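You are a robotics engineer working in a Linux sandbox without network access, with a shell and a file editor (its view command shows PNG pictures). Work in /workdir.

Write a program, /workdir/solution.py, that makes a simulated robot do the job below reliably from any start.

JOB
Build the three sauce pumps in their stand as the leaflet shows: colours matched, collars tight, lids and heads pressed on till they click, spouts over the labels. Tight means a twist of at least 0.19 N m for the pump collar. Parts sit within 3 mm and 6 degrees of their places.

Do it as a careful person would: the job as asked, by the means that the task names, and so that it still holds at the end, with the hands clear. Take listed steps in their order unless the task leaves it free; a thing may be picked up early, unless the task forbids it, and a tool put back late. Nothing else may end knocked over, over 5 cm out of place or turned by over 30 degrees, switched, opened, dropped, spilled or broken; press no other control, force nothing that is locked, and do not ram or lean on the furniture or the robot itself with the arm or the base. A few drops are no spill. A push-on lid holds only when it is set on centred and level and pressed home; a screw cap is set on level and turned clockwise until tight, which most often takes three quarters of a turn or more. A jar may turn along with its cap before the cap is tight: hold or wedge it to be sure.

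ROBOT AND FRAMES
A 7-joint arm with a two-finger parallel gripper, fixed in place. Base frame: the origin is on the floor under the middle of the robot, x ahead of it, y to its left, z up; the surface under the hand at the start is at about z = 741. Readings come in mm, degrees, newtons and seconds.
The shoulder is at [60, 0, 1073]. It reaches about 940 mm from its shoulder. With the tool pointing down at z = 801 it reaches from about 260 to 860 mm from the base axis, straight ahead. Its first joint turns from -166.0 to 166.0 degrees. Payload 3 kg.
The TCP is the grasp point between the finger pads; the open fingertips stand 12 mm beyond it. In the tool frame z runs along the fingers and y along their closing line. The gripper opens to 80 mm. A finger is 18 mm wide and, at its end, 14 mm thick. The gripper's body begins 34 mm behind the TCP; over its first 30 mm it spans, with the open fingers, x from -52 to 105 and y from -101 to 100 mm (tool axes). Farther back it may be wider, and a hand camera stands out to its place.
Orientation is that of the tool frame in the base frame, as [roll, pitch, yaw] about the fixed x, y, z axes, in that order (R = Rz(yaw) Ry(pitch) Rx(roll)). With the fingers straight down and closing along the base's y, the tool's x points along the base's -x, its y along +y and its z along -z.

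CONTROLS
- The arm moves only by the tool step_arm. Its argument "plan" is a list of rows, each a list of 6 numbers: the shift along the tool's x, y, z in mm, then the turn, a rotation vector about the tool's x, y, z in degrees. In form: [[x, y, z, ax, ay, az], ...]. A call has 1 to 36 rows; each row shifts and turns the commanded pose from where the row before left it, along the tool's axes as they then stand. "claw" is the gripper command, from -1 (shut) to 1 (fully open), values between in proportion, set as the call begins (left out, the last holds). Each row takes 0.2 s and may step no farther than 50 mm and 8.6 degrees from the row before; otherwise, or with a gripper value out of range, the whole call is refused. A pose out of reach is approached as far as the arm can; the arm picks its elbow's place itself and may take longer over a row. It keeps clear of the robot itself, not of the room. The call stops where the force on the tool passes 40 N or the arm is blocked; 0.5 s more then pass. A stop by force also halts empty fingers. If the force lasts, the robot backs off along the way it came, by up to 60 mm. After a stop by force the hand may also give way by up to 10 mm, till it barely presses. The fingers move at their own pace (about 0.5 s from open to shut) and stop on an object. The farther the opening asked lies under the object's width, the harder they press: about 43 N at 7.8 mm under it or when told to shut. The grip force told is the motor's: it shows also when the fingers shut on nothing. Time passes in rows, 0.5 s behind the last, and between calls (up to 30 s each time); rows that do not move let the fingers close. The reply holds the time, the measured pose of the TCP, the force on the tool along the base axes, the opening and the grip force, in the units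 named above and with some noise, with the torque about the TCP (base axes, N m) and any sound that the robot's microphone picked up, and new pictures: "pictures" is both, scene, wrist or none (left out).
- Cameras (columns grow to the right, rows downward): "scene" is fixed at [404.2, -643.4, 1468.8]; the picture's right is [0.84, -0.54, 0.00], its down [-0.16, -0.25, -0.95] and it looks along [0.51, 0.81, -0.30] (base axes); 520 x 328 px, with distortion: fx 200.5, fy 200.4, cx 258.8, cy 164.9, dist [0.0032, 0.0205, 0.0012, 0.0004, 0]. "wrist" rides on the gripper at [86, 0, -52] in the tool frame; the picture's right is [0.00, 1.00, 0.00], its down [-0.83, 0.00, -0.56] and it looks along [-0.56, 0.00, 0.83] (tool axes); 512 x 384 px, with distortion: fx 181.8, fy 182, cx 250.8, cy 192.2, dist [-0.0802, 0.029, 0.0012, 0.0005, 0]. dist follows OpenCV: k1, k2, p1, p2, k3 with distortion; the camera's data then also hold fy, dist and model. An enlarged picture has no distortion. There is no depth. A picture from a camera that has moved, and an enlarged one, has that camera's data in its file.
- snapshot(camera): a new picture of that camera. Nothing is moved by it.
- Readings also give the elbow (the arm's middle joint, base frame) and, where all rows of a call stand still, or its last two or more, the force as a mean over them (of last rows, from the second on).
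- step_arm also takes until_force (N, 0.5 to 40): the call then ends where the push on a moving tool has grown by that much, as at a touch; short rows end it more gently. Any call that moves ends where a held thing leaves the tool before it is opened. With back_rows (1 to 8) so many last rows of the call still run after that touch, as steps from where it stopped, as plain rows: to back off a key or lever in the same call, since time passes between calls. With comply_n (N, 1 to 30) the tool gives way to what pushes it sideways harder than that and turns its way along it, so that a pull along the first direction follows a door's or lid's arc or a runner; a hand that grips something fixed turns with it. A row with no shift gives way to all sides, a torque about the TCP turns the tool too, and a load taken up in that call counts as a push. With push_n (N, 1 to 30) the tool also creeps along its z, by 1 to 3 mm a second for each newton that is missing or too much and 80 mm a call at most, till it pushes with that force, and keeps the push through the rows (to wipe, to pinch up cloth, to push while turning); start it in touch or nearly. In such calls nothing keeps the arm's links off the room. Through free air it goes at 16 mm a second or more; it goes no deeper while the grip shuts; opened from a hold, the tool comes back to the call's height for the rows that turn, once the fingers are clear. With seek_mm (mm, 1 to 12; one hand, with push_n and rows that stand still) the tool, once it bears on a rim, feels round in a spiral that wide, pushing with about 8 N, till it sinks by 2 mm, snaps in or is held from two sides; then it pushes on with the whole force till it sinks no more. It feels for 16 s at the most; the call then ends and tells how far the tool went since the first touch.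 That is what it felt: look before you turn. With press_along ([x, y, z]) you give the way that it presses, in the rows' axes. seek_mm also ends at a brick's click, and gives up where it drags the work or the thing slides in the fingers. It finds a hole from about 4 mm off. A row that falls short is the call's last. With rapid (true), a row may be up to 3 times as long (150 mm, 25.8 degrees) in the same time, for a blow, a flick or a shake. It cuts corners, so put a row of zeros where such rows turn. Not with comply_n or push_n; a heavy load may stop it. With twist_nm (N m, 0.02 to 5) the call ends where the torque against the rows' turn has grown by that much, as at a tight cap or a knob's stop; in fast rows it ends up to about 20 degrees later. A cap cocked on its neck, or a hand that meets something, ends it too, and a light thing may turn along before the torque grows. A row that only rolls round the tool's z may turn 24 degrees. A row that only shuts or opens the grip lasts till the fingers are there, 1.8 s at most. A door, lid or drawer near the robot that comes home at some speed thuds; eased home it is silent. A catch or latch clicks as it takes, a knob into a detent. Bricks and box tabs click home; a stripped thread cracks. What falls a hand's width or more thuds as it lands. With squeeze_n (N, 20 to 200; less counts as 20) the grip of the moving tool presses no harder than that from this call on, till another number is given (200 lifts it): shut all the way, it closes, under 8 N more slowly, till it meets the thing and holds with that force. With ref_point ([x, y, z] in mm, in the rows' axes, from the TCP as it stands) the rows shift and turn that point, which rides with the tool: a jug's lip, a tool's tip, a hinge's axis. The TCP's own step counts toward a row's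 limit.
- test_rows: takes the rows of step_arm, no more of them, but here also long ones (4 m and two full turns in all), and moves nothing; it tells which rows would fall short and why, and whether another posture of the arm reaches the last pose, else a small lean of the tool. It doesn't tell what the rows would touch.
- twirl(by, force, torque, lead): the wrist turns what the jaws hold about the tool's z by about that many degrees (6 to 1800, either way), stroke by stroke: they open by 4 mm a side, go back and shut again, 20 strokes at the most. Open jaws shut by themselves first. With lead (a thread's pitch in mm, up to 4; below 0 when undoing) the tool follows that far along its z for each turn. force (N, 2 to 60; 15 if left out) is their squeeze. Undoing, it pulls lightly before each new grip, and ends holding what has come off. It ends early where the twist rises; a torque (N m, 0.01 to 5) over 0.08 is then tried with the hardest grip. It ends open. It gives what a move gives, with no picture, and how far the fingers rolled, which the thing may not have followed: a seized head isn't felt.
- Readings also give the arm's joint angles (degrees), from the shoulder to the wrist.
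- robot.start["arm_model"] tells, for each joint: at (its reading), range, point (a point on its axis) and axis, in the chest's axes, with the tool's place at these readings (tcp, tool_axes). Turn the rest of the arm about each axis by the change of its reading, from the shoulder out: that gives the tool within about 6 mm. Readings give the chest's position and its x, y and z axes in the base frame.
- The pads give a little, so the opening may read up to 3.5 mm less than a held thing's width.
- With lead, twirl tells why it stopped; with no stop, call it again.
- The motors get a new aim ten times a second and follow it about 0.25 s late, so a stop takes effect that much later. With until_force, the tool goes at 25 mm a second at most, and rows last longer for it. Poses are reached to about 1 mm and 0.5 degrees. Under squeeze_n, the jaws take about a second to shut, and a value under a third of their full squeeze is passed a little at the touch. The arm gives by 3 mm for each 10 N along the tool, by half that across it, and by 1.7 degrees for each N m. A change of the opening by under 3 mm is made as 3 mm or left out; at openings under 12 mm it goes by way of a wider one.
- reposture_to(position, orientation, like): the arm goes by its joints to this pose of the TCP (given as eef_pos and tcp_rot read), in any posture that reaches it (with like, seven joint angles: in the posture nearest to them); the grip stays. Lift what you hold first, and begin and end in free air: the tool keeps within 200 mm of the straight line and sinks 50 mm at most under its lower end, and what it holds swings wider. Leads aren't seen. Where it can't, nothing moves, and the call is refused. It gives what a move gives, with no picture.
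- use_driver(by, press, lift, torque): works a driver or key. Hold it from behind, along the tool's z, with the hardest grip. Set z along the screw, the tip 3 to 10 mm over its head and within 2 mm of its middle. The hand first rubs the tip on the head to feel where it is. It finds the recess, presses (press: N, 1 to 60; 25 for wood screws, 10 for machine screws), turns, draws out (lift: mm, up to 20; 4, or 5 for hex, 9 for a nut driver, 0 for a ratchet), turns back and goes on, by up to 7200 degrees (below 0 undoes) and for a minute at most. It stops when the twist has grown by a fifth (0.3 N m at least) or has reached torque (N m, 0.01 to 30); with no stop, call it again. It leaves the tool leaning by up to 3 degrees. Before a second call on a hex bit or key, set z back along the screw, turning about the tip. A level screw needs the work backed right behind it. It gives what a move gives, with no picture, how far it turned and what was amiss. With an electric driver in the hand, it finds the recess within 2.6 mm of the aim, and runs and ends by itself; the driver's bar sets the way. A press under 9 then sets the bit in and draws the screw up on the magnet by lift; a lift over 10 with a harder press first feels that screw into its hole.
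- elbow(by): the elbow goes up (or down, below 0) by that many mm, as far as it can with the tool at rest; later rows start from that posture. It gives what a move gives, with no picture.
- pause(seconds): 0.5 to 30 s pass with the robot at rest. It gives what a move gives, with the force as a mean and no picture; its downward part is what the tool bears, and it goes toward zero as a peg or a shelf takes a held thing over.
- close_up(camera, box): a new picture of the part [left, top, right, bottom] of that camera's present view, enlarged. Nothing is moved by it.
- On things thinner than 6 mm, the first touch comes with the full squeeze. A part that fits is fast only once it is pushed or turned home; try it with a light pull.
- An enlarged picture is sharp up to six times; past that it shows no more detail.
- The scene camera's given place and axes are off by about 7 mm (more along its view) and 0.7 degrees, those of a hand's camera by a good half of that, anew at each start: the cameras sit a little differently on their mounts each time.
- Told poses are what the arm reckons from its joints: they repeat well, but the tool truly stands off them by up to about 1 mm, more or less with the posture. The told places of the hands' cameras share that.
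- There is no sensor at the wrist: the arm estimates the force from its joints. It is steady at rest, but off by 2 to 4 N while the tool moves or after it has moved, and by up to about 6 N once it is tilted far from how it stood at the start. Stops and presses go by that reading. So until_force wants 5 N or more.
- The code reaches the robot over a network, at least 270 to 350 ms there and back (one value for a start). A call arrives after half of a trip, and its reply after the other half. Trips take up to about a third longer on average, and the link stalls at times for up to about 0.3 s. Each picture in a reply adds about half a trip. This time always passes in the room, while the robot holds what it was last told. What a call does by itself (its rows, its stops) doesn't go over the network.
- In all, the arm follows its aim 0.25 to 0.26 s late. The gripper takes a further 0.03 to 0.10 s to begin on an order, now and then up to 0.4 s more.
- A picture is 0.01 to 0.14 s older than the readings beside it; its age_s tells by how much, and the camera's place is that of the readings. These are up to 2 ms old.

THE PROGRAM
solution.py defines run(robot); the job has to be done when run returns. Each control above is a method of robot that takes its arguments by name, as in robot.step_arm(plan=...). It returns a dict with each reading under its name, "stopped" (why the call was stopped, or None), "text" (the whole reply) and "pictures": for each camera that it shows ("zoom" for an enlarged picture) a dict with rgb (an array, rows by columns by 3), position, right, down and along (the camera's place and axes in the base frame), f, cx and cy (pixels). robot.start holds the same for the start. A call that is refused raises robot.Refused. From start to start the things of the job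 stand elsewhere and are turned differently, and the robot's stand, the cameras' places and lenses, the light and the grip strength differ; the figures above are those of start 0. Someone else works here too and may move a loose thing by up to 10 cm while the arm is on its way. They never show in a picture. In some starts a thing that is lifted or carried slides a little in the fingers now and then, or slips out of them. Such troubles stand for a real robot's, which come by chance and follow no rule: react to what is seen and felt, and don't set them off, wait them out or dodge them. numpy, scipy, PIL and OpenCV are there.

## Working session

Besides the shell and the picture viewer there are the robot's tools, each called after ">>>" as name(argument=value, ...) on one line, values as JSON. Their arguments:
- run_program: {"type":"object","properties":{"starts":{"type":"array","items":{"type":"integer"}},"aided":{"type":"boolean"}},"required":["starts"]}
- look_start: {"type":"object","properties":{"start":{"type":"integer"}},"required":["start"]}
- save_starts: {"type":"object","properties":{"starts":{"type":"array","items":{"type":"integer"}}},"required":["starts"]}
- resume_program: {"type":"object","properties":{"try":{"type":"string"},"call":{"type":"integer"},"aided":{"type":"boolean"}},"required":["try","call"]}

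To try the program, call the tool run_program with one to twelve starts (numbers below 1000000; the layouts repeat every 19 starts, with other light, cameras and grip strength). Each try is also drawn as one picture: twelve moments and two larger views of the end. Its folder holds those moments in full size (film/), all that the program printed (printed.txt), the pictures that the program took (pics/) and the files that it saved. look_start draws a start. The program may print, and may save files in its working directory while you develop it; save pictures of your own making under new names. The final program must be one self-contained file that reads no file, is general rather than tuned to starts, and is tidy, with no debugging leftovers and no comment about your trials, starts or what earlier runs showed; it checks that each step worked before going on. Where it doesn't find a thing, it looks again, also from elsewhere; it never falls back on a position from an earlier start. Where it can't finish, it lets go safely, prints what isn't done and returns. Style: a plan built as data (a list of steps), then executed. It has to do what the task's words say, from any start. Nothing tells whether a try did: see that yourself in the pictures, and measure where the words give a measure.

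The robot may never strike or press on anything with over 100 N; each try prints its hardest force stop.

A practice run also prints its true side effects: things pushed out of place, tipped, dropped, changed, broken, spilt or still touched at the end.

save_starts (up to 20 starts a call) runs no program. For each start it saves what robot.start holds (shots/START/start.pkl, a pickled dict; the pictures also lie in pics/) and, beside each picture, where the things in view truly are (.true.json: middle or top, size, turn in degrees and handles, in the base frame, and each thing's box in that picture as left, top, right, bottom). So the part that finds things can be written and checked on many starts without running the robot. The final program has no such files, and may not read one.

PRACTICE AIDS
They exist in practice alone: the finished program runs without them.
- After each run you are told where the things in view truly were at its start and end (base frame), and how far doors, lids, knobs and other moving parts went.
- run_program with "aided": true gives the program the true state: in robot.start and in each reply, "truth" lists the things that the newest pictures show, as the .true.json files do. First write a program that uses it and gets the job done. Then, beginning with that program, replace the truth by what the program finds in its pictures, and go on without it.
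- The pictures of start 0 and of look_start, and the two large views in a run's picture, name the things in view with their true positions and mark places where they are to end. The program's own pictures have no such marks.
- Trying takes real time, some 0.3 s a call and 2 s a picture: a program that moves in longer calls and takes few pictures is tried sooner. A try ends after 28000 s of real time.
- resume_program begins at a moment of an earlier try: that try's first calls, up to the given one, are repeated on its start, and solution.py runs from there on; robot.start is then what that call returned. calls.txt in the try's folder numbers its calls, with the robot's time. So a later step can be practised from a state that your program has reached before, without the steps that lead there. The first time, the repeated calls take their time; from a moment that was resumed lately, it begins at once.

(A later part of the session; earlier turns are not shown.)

```bash
cd /workdir && wc -l dev/src/*.py && cat dev/src/10_base.py dev/src/20_shapes.py
```

```text
    80 dev/src/10_base.py
   214 dev/src/20_shapes.py
   178 dev/src/30_view.py
   290 dev/src/40_search.py
   202 dev/src/50_arm.py
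   336 dev/src/60_plan.py
   239 dev/src/70_scout.py
   347 dev/src/80_build.py
    48 dev/src/95_dbg.py
    20 dev/src/96_fault.py
  1954 total
"""Builds the three sauce pumps in their stand.

Every part is a turned shape whose outline is fitted to the wrist camera's pictures: on the
table before it is gripped, in the hand before it is put in, and in its seat afterwards.
Lengths are in mm, angles in degrees; a pose is a 4 x 4 matrix in the base frame.
"""
import copy
import itertools
from collections import deque, namedtuple
from contextlib import suppress

import cv2
import numpy as np
from scipy.spatial import cKDTree
from scipy.spatial.transform import Rotation

SAUCES = ("tomato", "mustard", "barbecue")
X, Y, Z = 0, 1, 2
UP = np.array([0.0, 0.0, 1.0])
TABLE_ABOUT = 741.0


# ---------------------------------------------------------------- poses

def pose(shift=(0, 0, 0), turn=(0, 0, 0)):
    """The pose with this origin, turned by this rotation vector."""
    matrix = np.eye(4)
    matrix[:3, :3] = cv2.Rodrigues(np.radians(np.array(turn, float)))[0]
    matrix[:3, 3] = shift
    return matrix


def inverse(matrix):
    return np.linalg.inv(matrix)


def apply(matrix, points):
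    return np.asarray(points) @ matrix[:3, :3].T + matrix[:3, 3]


def turn_of(matrix):
    return Rotation.from_matrix(matrix[:3, :3]).as_rotvec(degrees=True)


def length(vectors):
    return np.linalg.norm(vectors, axis=-1)


def unit(vectors):
    return vectors / np.maximum(length(vectors), 1e-9)[..., None]


def bearing(vector):
    return np.degrees(np.arctan2(vector[1], vector[0]))


def heading(angle):
    return np.array([np.cos(np.radians(angle)), np.sin(np.radians(angle)), 0.0])


def wrap(angle):
    return (angle + 180) % 360 - 180


def tilt_of(matrix):
    return np.degrees(np.arccos(np.clip(matrix[2, 2], -1, 1)))


def raised(matrix, height):
    return pose(height * UP) @ matrix


def turned_about(point, turn):
    return pose(point, turn) @ pose(-np.asarray(point))


def lattice(*axes):
    return np.stack(np.meshgrid(*axes, indexing="ij"), -1).reshape(-1, len(axes)).astype(float)


# ---------------------------------------------------------------- shapes

class Turned:
    """A solid of revolution about z. The outline runs up the outside and down the inside; each
    corner is (radius, height), with a third entry where the paint changes."""

    def __init__(self, outline, at=np.eye(4)):
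        self.at = at
        self.corner = np.array([entry[:2] for entry in outline], float)
        self.side = np.roll(self.corner, -1, 0) - self.corner
        self.normal = unit(self.side[:, ::-1] * [1, -1])
        self.paint = np.array(list(itertools.accumulate(
            (entry[2] if len(entry) > 2 else "" for entry in outline), lambda old, new: new or old)))

    @staticmethod
    def rings(corners, spacing):
        """Points round the given circles, with each one's circle and its outward direction."""
        counts = np.where(corners[:, 0] > 0, np.maximum(12, 2 * np.pi * corners[:, 0] / spacing), 0).astype(int)
        which = np.repeat(np.arange(len(corners)), counts)
        angle = 2 * np.pi * np.arange(len(which)) / counts[which]
        outward = np.stack([np.cos(angle), np.sin(angle), 0 * angle], 1)
        return outward * corners[which, :1] + UP * corners[which, 1:], which, outward

    def surface(self, spacing):
        """Points spread over the faces, with their normals and paints."""
        counts = np.ceil(length(self.side) / spacing).astype(int) * (length(self.side) > 1.9)
        face = np.repeat(np.arange(len(counts)), counts)
        share = np.concatenate([(np.arange(count) + 0.5) / max(count, 1) for count in counts])
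        points, which, outward = self.rings(self.corner[face] + share[:, None] * self.side[face], spacing)
        normal = self.normal[face[which]]
        return points, outward * normal[:, :1] + UP * normal[:, 1:], self.paint[face[which]]

    def edges(self, eye, spacing):
        """Points and tangents of the outline, sharp creases and paint borders as the eye sees them."""
        points, which, outward = self.rings(self.corner, spacing)
        sight = np.stack([((eye - points) * outward).sum(1), eye[2] - points[:, 2]], 1)
        before, after = self.normal[which - 1], self.normal[which]
        facing = ((before * sight).sum(1) > 0).astype(int) + ((after * sight).sum(1) > 0)
        convex = before[:, 0] * after[:, 1] > before[:, 1] * after[:, 0]
        marked = (self.paint[which - 1] != self.paint[which]) | (convex & ((before * after).sum(1) < 0.3))
        painted = self.paint != "plain"
        keep = (((facing == 1) & convex) | ((facing == 2) & marked)) & (painted[which - 1] | painted[which])
        points, tangents = [points[keep]], [np.cross(UP, outward[keep])]
        for start, side, normal in zip(self.corner[painted], self.side[painted], self.normal[painted]):
            reach = normal[0] * length(eye[:2])
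            level = normal @ start - normal[1] * eye[2]
            count = int(length(side) / spacing)
            if count and abs(level) < abs(reach):
                along = start + np.outer((np.arange(count) + 0.5) / count, side)
                for sign in (-1, 1):
                    out = heading(bearing(eye) + sign * np.degrees(np.arccos(level / reach)))
                    points.append(out * along[:, :1] + UP * along[:, 1:])
                    tangents.append(np.tile(unit(out * side[0] + UP * side[1]), (count, 1)))
        return np.concatenate(points), np.concatenate(tangents)

    def hides(self, points, eye):
        """Which of the points lie behind this solid."""
        ray = unit(eye - points)
        across, up = self.normal[:, 0], self.normal[:, 1]
        level = (self.normal * self.corner).sum(1) - up * points[:, 2:]
        slope = -up * ray[:, 2:]
        a = across ** 2 * (ray[:, :2] ** 2).sum(1)[:, None] - slope ** 2
        b = across ** 2 * (ray * points)[:, :2].sum(1)[:, None] - slope * level
        c = across ** 2 * (points[:, :2] ** 2).sum(1)[:, None] - level ** 2
        root = np.sqrt(np.maximum(b * b - a * c, 0))
        hidden = np.zeros(len(points), bool)
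        for sign in (-1, 1):
            far = (sign * root - b) / np.where(a == 0, 1e-12, a)
            x, y, z = (points[:, None, k] + far * ray[:, None, k] for k in range(3))
            radius, height = np.hypot(x, y) - self.corner[:, 0], z - self.corner[:, 1]
            share = (radius * self.side[:, 0] + height * self.side[:, 1]) / (self.side ** 2).sum(1)
            on_face = (np.abs(radius * across + height * up) < 0.01) & (np.abs(share - 0.5) <= 0.5)
            hidden |= (on_face & (far > 0.3) & (far < length(eye - points)[:, None])).any(1)
        return hidden


class Block:
    """A box between two corners; one that is not solid hides nothing."""

    def __init__(self, low, high, paint="plain", at=np.eye(4), solid=True):
        self.at, self.paint, self.solid = at, paint, solid
        self.low, self.high = np.minimum(low, high).astype(float), np.maximum(low, high).astype(float)

    def spans(self, spacing):
        return [np.linspace(a, b, int((b - a) / spacing) + 2) for a, b in zip(self.low, self.high)]

    def surface(self, spacing):
        points, normals = [], []
        for axis, (end, sign) in itertools.product(range(3), ((self.low, -1), (self.high, 1))):
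            spans = self.spans(spacing)
            spans[axis] = end[axis:axis + 1]
            points.append(lattice(*spans))
            normals.append(np.tile(sign * np.eye(3)[axis], (len(points[-1]), 1)))
        points = np.concatenate(points)
        return points, np.concatenate(normals), np.full(len(points), self.paint)

    def edges(self, eye, spacing):
        """The rim of the top face; a plain block has none."""
        points, tangents = [np.zeros((0, 3))], [np.zeros((0, 3))]
        for axis in range(2 * (self.paint != "plain")):
            spans = [span[[0, -1]] for span in self.spans(spacing)[:2]] + [self.high[2:]]
            spans[axis] = self.spans(spacing)[axis][1:-1]
            points.append(lattice(*spans))
            tangents.append(np.tile(np.eye(3)[axis], (len(points[-1]), 1)))
        return np.concatenate(points), np.concatenate(tangents)

    def hides(self, points, eye):
        ray = eye - points + 1e-9
        one, other = (self.low - points) / ray, (self.high - points) / ray
        enter, leave = np.minimum(one, other).max(-1), np.maximum(one, other).min(-1)
        return self.solid & (np.maximum(enter, 0.005) < np.minimum(leave, 1))


RING_PITCH = 110.0


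def solids_of(kind, sauce):
    """The solids of a thing, in a frame at the middle of its foot. Spouts point along -y."""
    if kind == "stand":
        return [Block((-170, -56, 0), (170, 56, 45), solid=False)] + [
            Turned([(43, 46, paint), (42, 47), (40, 47), (39, 46.2), (39, 33.6, "plain"), (43, 33.6)],
                   pose((RING_PITCH * (index - 1), 0, 0))) for index, paint in enumerate(SAUCES)]
    if kind == "rack":
        return [Block((-90, -30, 0), (90, 30, 30), "wood")]
    if kind == "leaflet":
        return [Block((-211, 0, -3), (211, 400, 0), "white", pose(turn=(61, 0, 0)))]
    outline = {
        "jar": [(0, 0, "white"), (35.6, 0), (38, 2.4), (38.2, 46, sauce), (38.2, 81.6, "white"), (38, 94.6),
                (37.6, 95), (36.2, 95), (35.8, 94.6, "plain"), (35.8, 3), (0, 3)],
        "lid": [(38.5, 0, sauce), (40.8, 0), (41.4, 0.7), (41.4, 9.2), (40.8, 9.9), (15.9, 9.9), (15.9, 24.3),
                (15.2, 25), (13.2, 25), (12.5, 24.3, "plain"), (12.5, 6.4, sauce), (38.5, 6.4)],
        "barrel": [(0, 0, "white"), (4.5, 0), (6, 1.5), (6, 53), (11.1, 53), (11.8, 53.7), (11.8, 104), (15.3, 104),
                   (16, 104.6), (16, 112.3), (15.3, 113), (9.5, 113), (8.8, 112.3, "plain"), (8.8, 56), (0, 56)],
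        "plunger": [(0, 0, "blue"), (6.7, 0), (8.4, 1.7), (8.4, 29.9), (7.5, 30.8), (6, 30.8, "steel"), (6, 82.9),
                    (4, 82.9), (4, 92.2, "gleam"), (2.6, 93.6), (0, 93.6)],
        "collar": [(17.3, 0, "black"), (20, 0), (21, 1), (21, 23.8), (19.8, 25), (7.8, 25), (6.7, 23.9, "plain"),
                   (6.7, 21), (6.8, 21, "black"), (17.3, 21)],
        "head": [(4, 0, sauce), (14, 0), (15, 1), (15, 19), (12, 22), (0, 22, "plain"), (0, 10), (4, 10)],
    }[kind]
    solids = [Turned(outline)]
    if kind == "head":
        solids.append(Turned([(0, 13, sauce), (4.2, 13), (4.1, 50, "plain"), (4, 61), (0, 61)],
                             pose((0, 0, 15), (92.3, 0, 0))))
    return solids


class Thing:
    """Something on the table or in the hand. Its pose is None while it is not known, and last is then
    where it was lost; quality tells how clearly it was found; once it is built in, pump names its pump's sauce."""

    def __init__(self, kind, sauce=None, at=None):
        self.kind, self.sauce, self.pose = kind, sauce, at
        self.last, self.quality, self.pump = None, 0, None
        self.solids = solids_of(kind, sauce)
        faces = [(solid.at, *solid.surface(6)) for solid in self.solids]
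        self.points = np.concatenate([apply(frame, points) for frame, points, _, _ in faces])
        self.normals = np.concatenate([normals @ frame[:3, :3].T for frame, _, normals, _ in faces])
        self.paints = np.concatenate([paints for *_, paints in faces])
        self.middle = (self.points.min(0) + self.points.max(0)) / 2
        self.radius = length(self.points - self.middle).max() + 3

    def __str__(self):
        return f"{self.sauce} {self.kind}" if self.sauce else self.kind

    def centre(self):
        return apply(self.pose, self.middle)

    def shell(self):
        return apply(self.pose, self.points)

    def fallen(self):
        return tilt_of(self.pose) > 15

    def lose(self):
        self.last, self.pose = self.centre(), None

    def edges(self, eye, spacing):
        points, tangents = [], []
        for solid in self.solids:
            frame = self.pose @ solid.at
            local, along = solid.edges(apply(inverse(frame), eye), spacing)
            points.append(apply(frame, local))
            tangents.append(along @ frame[:3, :3].T)
        return np.concatenate(points), np.concatenate(tangents)

    def hides(self, points, eye):
        hidden = np.zeros(len(points), bool)
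        near = length(np.cross(self.centre() - eye, unit(points - eye))) < self.radius
        for solid in self.solids if near.any() else ():
            back = inverse(self.pose @ solid.at)
            hidden[near] |= solid.hides(apply(back, points[near]), apply(back, eye))
        return hidden


def shift_between(one, other, thing):
    """How far any point of a thing moves between two of its poses."""
    return length(apply(one, thing.points) - apply(other, thing.points)).max()


def hand_boxes(gap):
    """The low and high corners of the hand's boxes in the tool frame; those that the camera sees come first."""
    half = gap / 2
    return np.sort([((-9.5, side * half, -34), (9.5, side * (half + 15), 12)) for side in (-1, 1)]
                   + [((-11, side * half, -34), (11, side * (half + 27), -10)) for side in (-1, 1)]
                   + [((-24, -101, -60), (24, 101, -34)), ((-33, -104, -110), (33, 104, -55)),
                      ((73, -15, -110), (105, 15, -36)), ((0, -15, -110), (105, 15, -68)),
                      ((-52, -15, -110), (-24, 15, -34)), ((-60, -90, -270), (60, 60, -95))], axis=1)


def box_distance(low, high, points):
    outside = np.maximum(low - points, points - high)
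    return length(np.maximum(outside, 0)) + np.minimum(outside.max(-1), 0)
```

```bash
cd /workdir && cat dev/src/60_plan.py
```

```text
# ---------------------------------------------------------------- finding room

# For each kind of part: the height of its foot above the table when it is held over the pump for a look, when
# it comes to the narrowest passage and when it is in; how far above its seat it may stop; what it goes onto.
Spec = namedtuple("Spec", "hover narrows seat slack onto")
SPECS = {
    "jar": Spec(72, 47, 6, 4, "stand"),
    "lid": Spec(129, 101, 95, 3.7, "jar"),
    "barrel": Spec(138, 67, 16, 12, "lid"),
    "plunger": Spec(147, 129, 72, 6, "barrel"),
    "collar": Spec(201, 134, 108, 10, "plunger"),
    "head": Spec(192, 165.5, 155, 9, "plunger"),
}
KINDS = list(SPECS)

# A place to grip a part, in its frame: the width there, the fingers' opening round it, the point between the pads,
# the axis along which they close, and whether it is the same all round the part.
Pinch = namedtuple("Pinch", "width opening point line round", defaults=[Y, True])

# A standing part is taken by the first of its pinches; the others serve where it has fallen or is hemmed in.
PINCHES = {
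    "jar": [Pinch(4, 28, (0, 35, 82)), *(Pinch(75, 80, (0, 0, height)) for height in (87, 47, 8))],
    "lid": [Pinch(31, 48, (0, 0, 23.5)), Pinch(10, 28, (32, 0, 5), Z), Pinch(4, 28, (0, 39, 0))],
    "barrel": [Pinch(31, 48, (0, 0, 111)), Pinch(23, 40, (0, 0, 78)), Pinch(12, 28, (0, 0, 25))],
    "plunger": [Pinch(12, 28, (0, 0, 75)), Pinch(12, 28, (0, 0, 46)), Pinch(16, 32, (0, 0, 12))],
    "collar": [Pinch(41, 56, (0, 0, 21)), Pinch(25, 44, (12, 0, 12.5), Z)],
    "head": [Pinch(29, 44, (0, 0, 15)), Pinch(75, 80, (0, -22.8, 12), Y, False), Pinch(21, 44, (0, 0, 11), Z, False),
             Pinch(8, 28, (0, -48, 13), X, False), Pinch(8, 28, (0, -48, 13), Z, False)],
}

# A grasp lists, in the part's frame, the tool's poses and the part's own pose after them, and then how the
# closing pads move the part. One that costs under EASY is upright and roomy.
Grasp = namedtuple("Grasp", "cost pinch way swept squaring")
EASY = 10.5


def high_enough(part, point):
    """Whether fingers that hold a part at this point stay clear of its seat."""
    return point[2] > PINCHES[part.kind][0].point[2] - 7


def seat_turns(part):
    """The turns about its axis with which a part may sit in its seat."""
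    return [pose(turn=angle * UP) for angle in range(0, 360, 360 if part.kind == "head" else 15)]


def lowest(tool, gap, points=np.zeros((0, 3))):
    """The height of the lowest point of the hand and of these points in it."""
    return min(tool[2, 3] + (hand_boxes(gap) * tool[2, :3]).min(1).sum(1).min(),
               apply(tool, points)[:, 2].min(initial=np.inf))


def spacing(part, at, obstacles):
    """The distance of a part in this pose from the nearest of these points."""
    return cKDTree(apply(at, part.points)).query(obstacles, distance_upper_bound=40)[0].min(initial=40)


def steep(tool, lean=49):
    """Whether the hand points down steeply enough to work."""
    return tilt_of(tool) > 180 - lean


def resting(part, turn):
    """The pose of a part that is turned so and touches the table, its middle over the origin."""
    points = apply(pose(turn=turn), part.points)
    return pose((*-points.mean(0)[:2], -points[:, 2].min()), turn)


def squared(tool, point, line):
    """How a part moves when the pads close on it at this point, across its faces that this line pierces."""
    closing = tool[:3, Y]
    return (pose(closing * ((tool[:3, 3] - point) @ closing))
            @ turned_about(point, leaning(line * np.sign(line @ closing), closing)))


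def pinched_at(part, pinch, tool):
    """The points and lines, in the base frame, at which the tool, turned so, can take this pinch."""
    spins = [0]
    if pinch.round:
        spin = bearing(tool[:3, Y if pinch.line == Y else X] @ part.pose[:3, :3]) - 90
        spins = [spin, spin + 180] if any(pinch.point[:2]) else [spin]
    for frame in (part.pose @ pose(turn=spin * UP) for spin in spins):
        yield apply(frame, pinch.point), frame[:3, pinch.line]


def past_spout(head, tool, yaw):
    """Holds of a head with the tool so. A spout that is in a finger's way is first swept aside by it,
    the finger high enough not to get under it."""
    spout = wrap(bearing(-head.pose[:, 1]) - yaw)
    if not 37 < abs(spout) < 143:
        yield 6 * (abs(spout) > 162) + 2 * (20 < abs(spout) < 150), [tool], head.pose
        return
    for side, swept in () if head.fallen() else ((1, 30), (-1, 150)):
        slope, slant = side / np.tan(np.radians(abs(spout))), np.sin(np.radians(abs(spout)))
        start = min(22 * slope, 37 * slope) - 4.2 / slant - 12.5
        lean = side * tool[:3, 2] @ heading(yaw)
        way = [pose(side * shift * heading(yaw) + 6 * (lean > 0.35) * UP) @ tool for shift in (start - 8 * abs(lean), 21)]
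        yield 12 + 30 * max(0, lean), way + [tool], head.pose @ pose(turn=(np.sign(spout) * swept - spout) * UP)


class Planner:
    """Chooses grasps and ways that keep the hand clear of everything else. It avoids the poses of grasps that
    have failed, and the shunned places, where putting something down has failed."""

    def __init__(self, arm, scene):
        self.arm, self.scene, self.failed, self.shunned = arm, scene, [], []

    def ceiling(self):
        """A height above everything that stands on the table."""
        tops = [part.shell()[:, 2].max() for part in self.scene.others(self.arm.held, self.scene.leaflet)]
        return max([self.scene.table + 120, *tops]) + 14

    def clearance(self, tools, gap, obstacles):
        """The least distance of the hand and the arm's wrist from these points at these poses, up to 25."""
        room, boxes = 25.0, hand_boxes(gap)
        for tool in tools:
            back = inverse(tool)
            local, inward = apply(back, obstacles), heading(bearing(apply(back, self.arm.shoulder)))
            wrist = local[local[:, 2] < -130] - 88 * inward + 207 * UP
            wrist = np.maximum(np.hypot(wrist @ inward, wrist[:, 2]) - 52,
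                               np.abs(wrist @ [-inward[1], inward[0], 0] - 36) - 94)
            local = local[(np.abs(local - [25, 0, -130]) < [110, 130, 170]).all(1)]
            room = min(wrist.min(initial=room), box_distance(boxes[:, 0], boxes[:, 1], local[:, None]).min(initial=room))
        return room

    def seat(self, kind, sauce):
        """Where a part of this kind belongs in this sauce's pump."""
        return self.scene.stand.pose @ pose((RING_PITCH * (SAUCES.index(sauce) - 1), 0, SPECS[kind].seat))

    def sits(self, part, sauce):
        """Whether a part stands in its seat, level and low enough."""
        offset = (part.pose - self.seat(part.kind, sauce))[:3, 3]
        return length(offset[:2]) < 8 and offset[2] < (10 if part.kind == "collar" else 2.5) and tilt_of(part.pose) < 5

    def attitudes(self, part, pinch, direct):
        """Attitudes of the hand that suit a pinch, as rows of cost, yaw, pitch and roll. For a fallen part,
        those are cheaper from which it can be turned farther toward upright."""
        away, axis, line = bearing(part.centre() - self.arm.shoulder), part.pose[:3, Z], part.pose[:3, pinch.line]
        across, rank = pinch.round and pinch.line == Y, PINCHES[part.kind].index(pinch)
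        wrist, pitch, roll = lattice(range(-100, 191, 10), range(-60, 61, 6), range(-42, 43, 6)).T
        yaw = away + wrist + (part.fallen() or not across) * ((bearing(axis if across else line) - away + 5) % 10 - 5)
        hands = Rotation.from_euler("ZYX", np.c_[yaw, -pitch, roll], degrees=True).as_matrix()
        slant = np.abs(bearing((axis @ hands).T[[Z, X]]))
        skew = np.degrees(np.arccos(np.abs(hands[..., Y] @ (axis if across else line)).clip(0, 1)))
        skew, lean = 90 - skew if across else skew, np.abs(pitch) + np.abs(roll)
        by_wall = (part.kind, rank) == ("jar", 0)
        cost = np.abs(wrist) / 40 + 0.7 * skew * (not by_wall)
        if part.fallen():
            cost += 0.3 * lean + 0.6 * np.maximum(slant - 45, 0) + 2 * rank
            usable = (skew < (4 if pinch.opening == 80 else 12.5)) & (roll % 12 == 0)
        else:
            cost += lean + 5 * (lean > 0) + 40 * (rank > 0)
            usable = slant < 4 if by_wall else (skew < 12.5) & (slant < 43)
        return np.c_[cost, yaw, pitch, roll][usable & (slant < (49 if direct else 181))].tolist()

    def fitted_round(self, part, pinch, tool):
        """The tool, which stands at a pinch, drawn back till it is clear of the table and of the part itself;
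        None if the pads would then miss the part."""
        point, tip = tool[:3, 3], tool[2, 3] - np.abs(tool[2, :3]) @ [9, pinch.opening / 2 + 14, 12]
        if pinch is PINCHES[part.kind][0] and not part.fallen():
            floor = part.pose[2, 3] + {"lid": 11.5, "barrel": 99}.get(part.kind, 2)
            inward = unit((part.centre() - point) * [1, 1, 0])
            if part.kind == "jar" and tool[:3, Z] @ inward < -0.07:
                return None
            return raised(tool, max(0, floor - tip))
        tool, boxes = raised(tool, max(0, self.scene.table + 1.5 - tip)), hand_boxes(pinch.opening)
        while np.abs(apply(inverse(tool), point)).max() < 9:
            points = apply(inverse(tool), part.shell())
            if not any(((points > low - 0.7) & (points < high + 0.7)).all(1).any() for low, high in boxes):
                return tool
            tool = pose(1.5 * unit(UP - tool[:3, Z])) @ tool
        return None

    def holds(self, part, direct):
        """Ways to take a part, cheapest first, each as its attitude's cost and a grasp in the base frame;
        if direct, only those with which it may be put in."""
        pinches = [pinch for pinch in PINCHES[part.kind] if not direct or pinch.round and high_enough(part, pinch.point)]
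        options = [(attitude, pinch) for pinch in pinches for attitude in self.attitudes(part, pinch, direct)]
        for (cost, *angles), pinch in sorted(options):
            for point, line in pinched_at(part, pinch, aimed((0, 0, 0), *angles)):
                tool = aimed(point, *angles)
                if not self.arm.reaches(raised(tool, 5)) or lowest(tool, pinch.opening) < self.scene.table - 12:
                    continue
                tool = self.fitted_round(part, pinch, tool)
                if tool is None:
                    continue
                ways = past_spout(part, tool, angles[0]) if pinch is PINCHES["head"][0] else [(0, [tool], part.pose)]
                for extra, way, swept in ways:
                    yield cost, Grasp(cost + extra, pinch, way, swept, squared(tool, point, line))

    def outlook(self, part, stage):
        """The things round a part once so many kinds of parts are in the stand."""
        kinds = KINDS[:stage]
        things = [thing for thing in self.scene.others(part) if thing.kind not in kinds or thing.pump]
        return things + [Thing(kind, sauce, self.seat(kind, sauce)) for kind in kinds for sauce in SAUCES
                         if not self.scene.fitted(kind, sauce)]

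    def grasp(self, part, seat=None, limit=np.inf, stage=0, least_room=4.0):
        """The cheapest grasp of a part under a limit, or None; with a seat, one that can put it in there."""
        obstacles, back, best = self.scene.cloud(self.outlook(part, stage), part.centre(), 360), inverse(part.pose), None
        for least, (cost, pinch, way, swept, squaring) in self.holds(part, seat is not None):
            if least >= limit:
                break
            if lowest(way[-1], pinch.opening) < self.scene.table + 0.5:
                continue
            cost += 0.5 * max(0, *(232 - self.arm.stretch(raised(way[0], lift)) for lift in (0, 50, 100)))
            cost += 8 * sum(length((tool - way[0])[:3].T * [[60], [60], [60], [1]]).max() < 15 for tool in self.failed)
            needed = max(least_room, 20 - np.sqrt(10 * max(0, limit - cost)))
            if cost >= limit or self.clearance(way, pinch.opening, obstacles[::19]) < needed:
                continue
            end = squaring @ swept
            offset = inverse(end) @ way[-1]
            if seat is not None and not (steep(offset) and any(self.arm.reaches(raised(seat @ turn @ offset, 30))
                                                               for turn in seat_turns(part))):
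                continue
            above = [raised(way[-1], 50), way[0] @ pose(-50 * UP), self.vantage(way[0])]
            room, stays = self.clearance(way + above, pinch.opening, obstacles), shift_between(part.pose, end, part) < 6
            if room >= needed and all(map(self.arm.reaches, way)) and (stays or spacing(part, end, obstacles) > 4):
                limit = cost + 0.1 * max(0, 20 - room) ** 2
                best = Grasp(limit, pinch, [back @ tool for tool in way], back @ swept, inverse(swept) @ end)
                self.room = room  #DBG
        return best

    def best_grasp(self, part, seat):
        """A good grasp that can put the part in; else a fair one to move it; else any at all, however narrow."""
        return self.grasp(part, seat, 50) or self.grasp(part, limit=80) or self.grasp(part, least_room=0.5)

    def trouble(self, part, stage, direct=True):
        """The cost of gripping a part at a stage: so as to put it in directly, or in any way."""
        seat = self.seat(part.kind, part.sauce or SAUCES[1]) if direct else None
        grasp = part.pose is not None and self.grasp(part, seat, 80, stage)
        return grasp.cost if grasp else 200 - stage

    def gain_by_waiting(self, part):
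        """How much easier a part is to grip once the others of its kind are in the stand."""
        turn = KINDS.index(part.kind)
        return self.trouble(part, turn) - self.trouble(part, turn + 1)

    def stage_to_move(self, part):
        """The stage before which a part is best set aside, if the pumps would hem it in; else None."""
        turn = KINDS.index(part.kind)
        in_turn = self.trouble(part, turn)
        if in_turn < 20 or part.kind not in ("collar", "head"):
            return None
        cost, stage = min((self.trouble(part, stage, False) - stage, stage) for stage in range(turn + 1))
        return stage if cost < in_turn - 20 else None

    def spots(self, part, grip):
        """Poses in which a part held like this can be let go on the table, each with the pose that it then takes:
        upright ones first, then those on its side. A squat part settles into these from quite a tilt, and
        a lid also from a little above the table."""
        scene, gap = self.scene, self.arm.loose_gap()
        hinge = unit(grip[Y if abs(grip[Y, Z]) < 0.7 else X, :3] * [1, 1, 0])
        places = scene.whole_table(25).reshape(-1, 3)
        distance = length((places - self.arm.shoulder)[:, :2])
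        places = places[scene.on_table(places, 60) & (distance > 380) & (distance < 740)]
        taken = np.vstack([scene.cloud(scene.others(part), scene.stand.centre(), 2000), *self.shunned])
        room = cKDTree(taken[:, :2]).query(places[:, :2])[0]
        scores = (room > 50) * (np.minimum(room, 130) - 0.03 * length(places - scene.stand.centre()))
        tilts, fall, lean = (15, 30, 90, 106, 118) if part.middle[2] < 20 else (90, 106, 78), 6, 49
        if part.kind == "lid":
            tilts, fall, lean = (25, 50, 62, 70), 45, 58
        tilts = [0] + [side * tilt for tilt in tilts for side in (1, -1)] + [180]
        for tilt, place in itertools.product(tilts, places[peaks(places, scores, 50, 20)]):
            obstacles = scene.cloud(scene.others(part), place, 360)
            held, rest = (resting(part, angle * hinge) for angle in (tilt, 90 * int(tilt / 75)))
            lift = max(0, 1 - lowest(held @ inverse(grip), gap))
            if lift > fall or not steep(held @ inverse(grip), lean):
                continue
            held, frames = raised(held, lift), [pose(place, angle * UP) for angle in range(0, 360, 20)]
            for frame in sorted(frames, key=lambda frame: abs(self.arm.polar(frame @ held @ inverse(grip))[3])):
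                tools = [raised(frame @ held @ inverse(grip), height) for height in (0, 60, 120)]
                if (all(map(self.arm.reaches, tools)) and spacing(part, frame @ rest, obstacles) > 15
                        and self.clearance(tools, gap, obstacles) > 12):
                    yield frame @ held, frame @ rest

    def free_spot(self, part, grip, seat):
        """The first of the spots from which the part can be put in with ease, else the one where it is gripped best."""
        held, best, least = part.pose, None, np.inf
        for spot in itertools.islice(self.spots(part, grip), 150):
            part.pose = spot[1]
            limit, grasp = EASY + 15 * part.fallen(), self.grasp(part, limit=least)
            easy = self.grasp(part, seat, limit) and self.grasp(part, seat, limit, len(KINDS))
            part.pose = held
            if easy:
                return spot
            if grasp:
                best, least = spot, grasp.cost - 1
        if not best:
            raise Setback(f"there is no room to put the {part} down")
        return best

    def vantage(self, tool):
        """The pose from which the hand comes in to this one, above everything."""
        rise = max(40.0, self.ceiling() - lowest(tool, 60))
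        return self.arm.within_reach(tool @ pose(rise / min(tool[2, 2], -0.6) * UP))

    def deliveries(self, part, grip, seat, turns=None):
        """The turns of the seat with which a part that is held like this can be put in, the best first."""
        obstacles = self.scene.cloud([thing for thing in self.scene.others(part)
                                      if not thing.pump or length((thing.pose - seat)[:2, 3]) > 15], seat[:3, 3], 400)
        spec, options = SPECS[part.kind], []
        for turn in turns or seat_turns(part):
            tools = [raised(seat @ turn @ inverse(grip), height) for height in (0, spec.hover - spec.seat)]
            if high_enough(part, inverse(grip)[:, 3]) and steep(tools[0]) and all(map(self.arm.reaches, tools)):
                room, wrist = self.clearance(tools, self.arm.loose_gap(), obstacles), self.arm.polar(tools[0])[3]
                cost = 0.1 * max(0, 20 - room) ** 2 + abs(wrist) / 28 + abs(wrist - self.arm.polar(self.arm.aim)[3]) / 40
                options += [(cost, turn)] * bool(room > 2)
        return [turn for _, turn in sorted(options, key=lambda option: option[0])]

    def route(self, goal):
        """Poses that lead to the goal: straight up, round the base above everything, and straight down."""
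        arm, held, ceiling = self.arm, self.arm.held, self.ceiling()
        load = apply(arm.grip, held.points[::3]) if held else np.zeros((0, 3))
        start, end = arm.polar(arm.aim), arm.polar(goal)
        board = self.scene.leaflet
        obstacles = np.zeros((0, 3)) if board.pose is None else apply(board.pose, board.points[::5])
        count = int(max(length((goal - arm.aim)[:3, 3]) / 42, abs((end - start)[[1, 3]].sum()) / 7.5,
                        length(turn_of(inverse(arm.aim) @ goal)) / 7.5)) + 1
        routes = []
        for inward in (0, 60, 120, 200):
            poses = []
            for share in np.linspace(0, 1, count + 1 + inward // 30):
                place = start + share * (end - start)
                place[0] -= min(inward * abs(np.sin(np.pi * share)) ** 0.5, max(0, place[0] - 400))
                tool = arm.from_polar(*place)
                poses.append(arm.within_reach(raised(tool, max(0, ceiling - lowest(tool, arm.gap, load)))))
            room = self.clearance(poses, arm.gap, obstacles)
            if held:
                room = min(room, *(spacing(held, tool @ arm.grip, obstacles) for tool in poses))
            routes.append((room - inward / 100, poses + [goal]))
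            if room > 20:
                break
        return max(routes, key=lambda entry: entry[0])[1]
```

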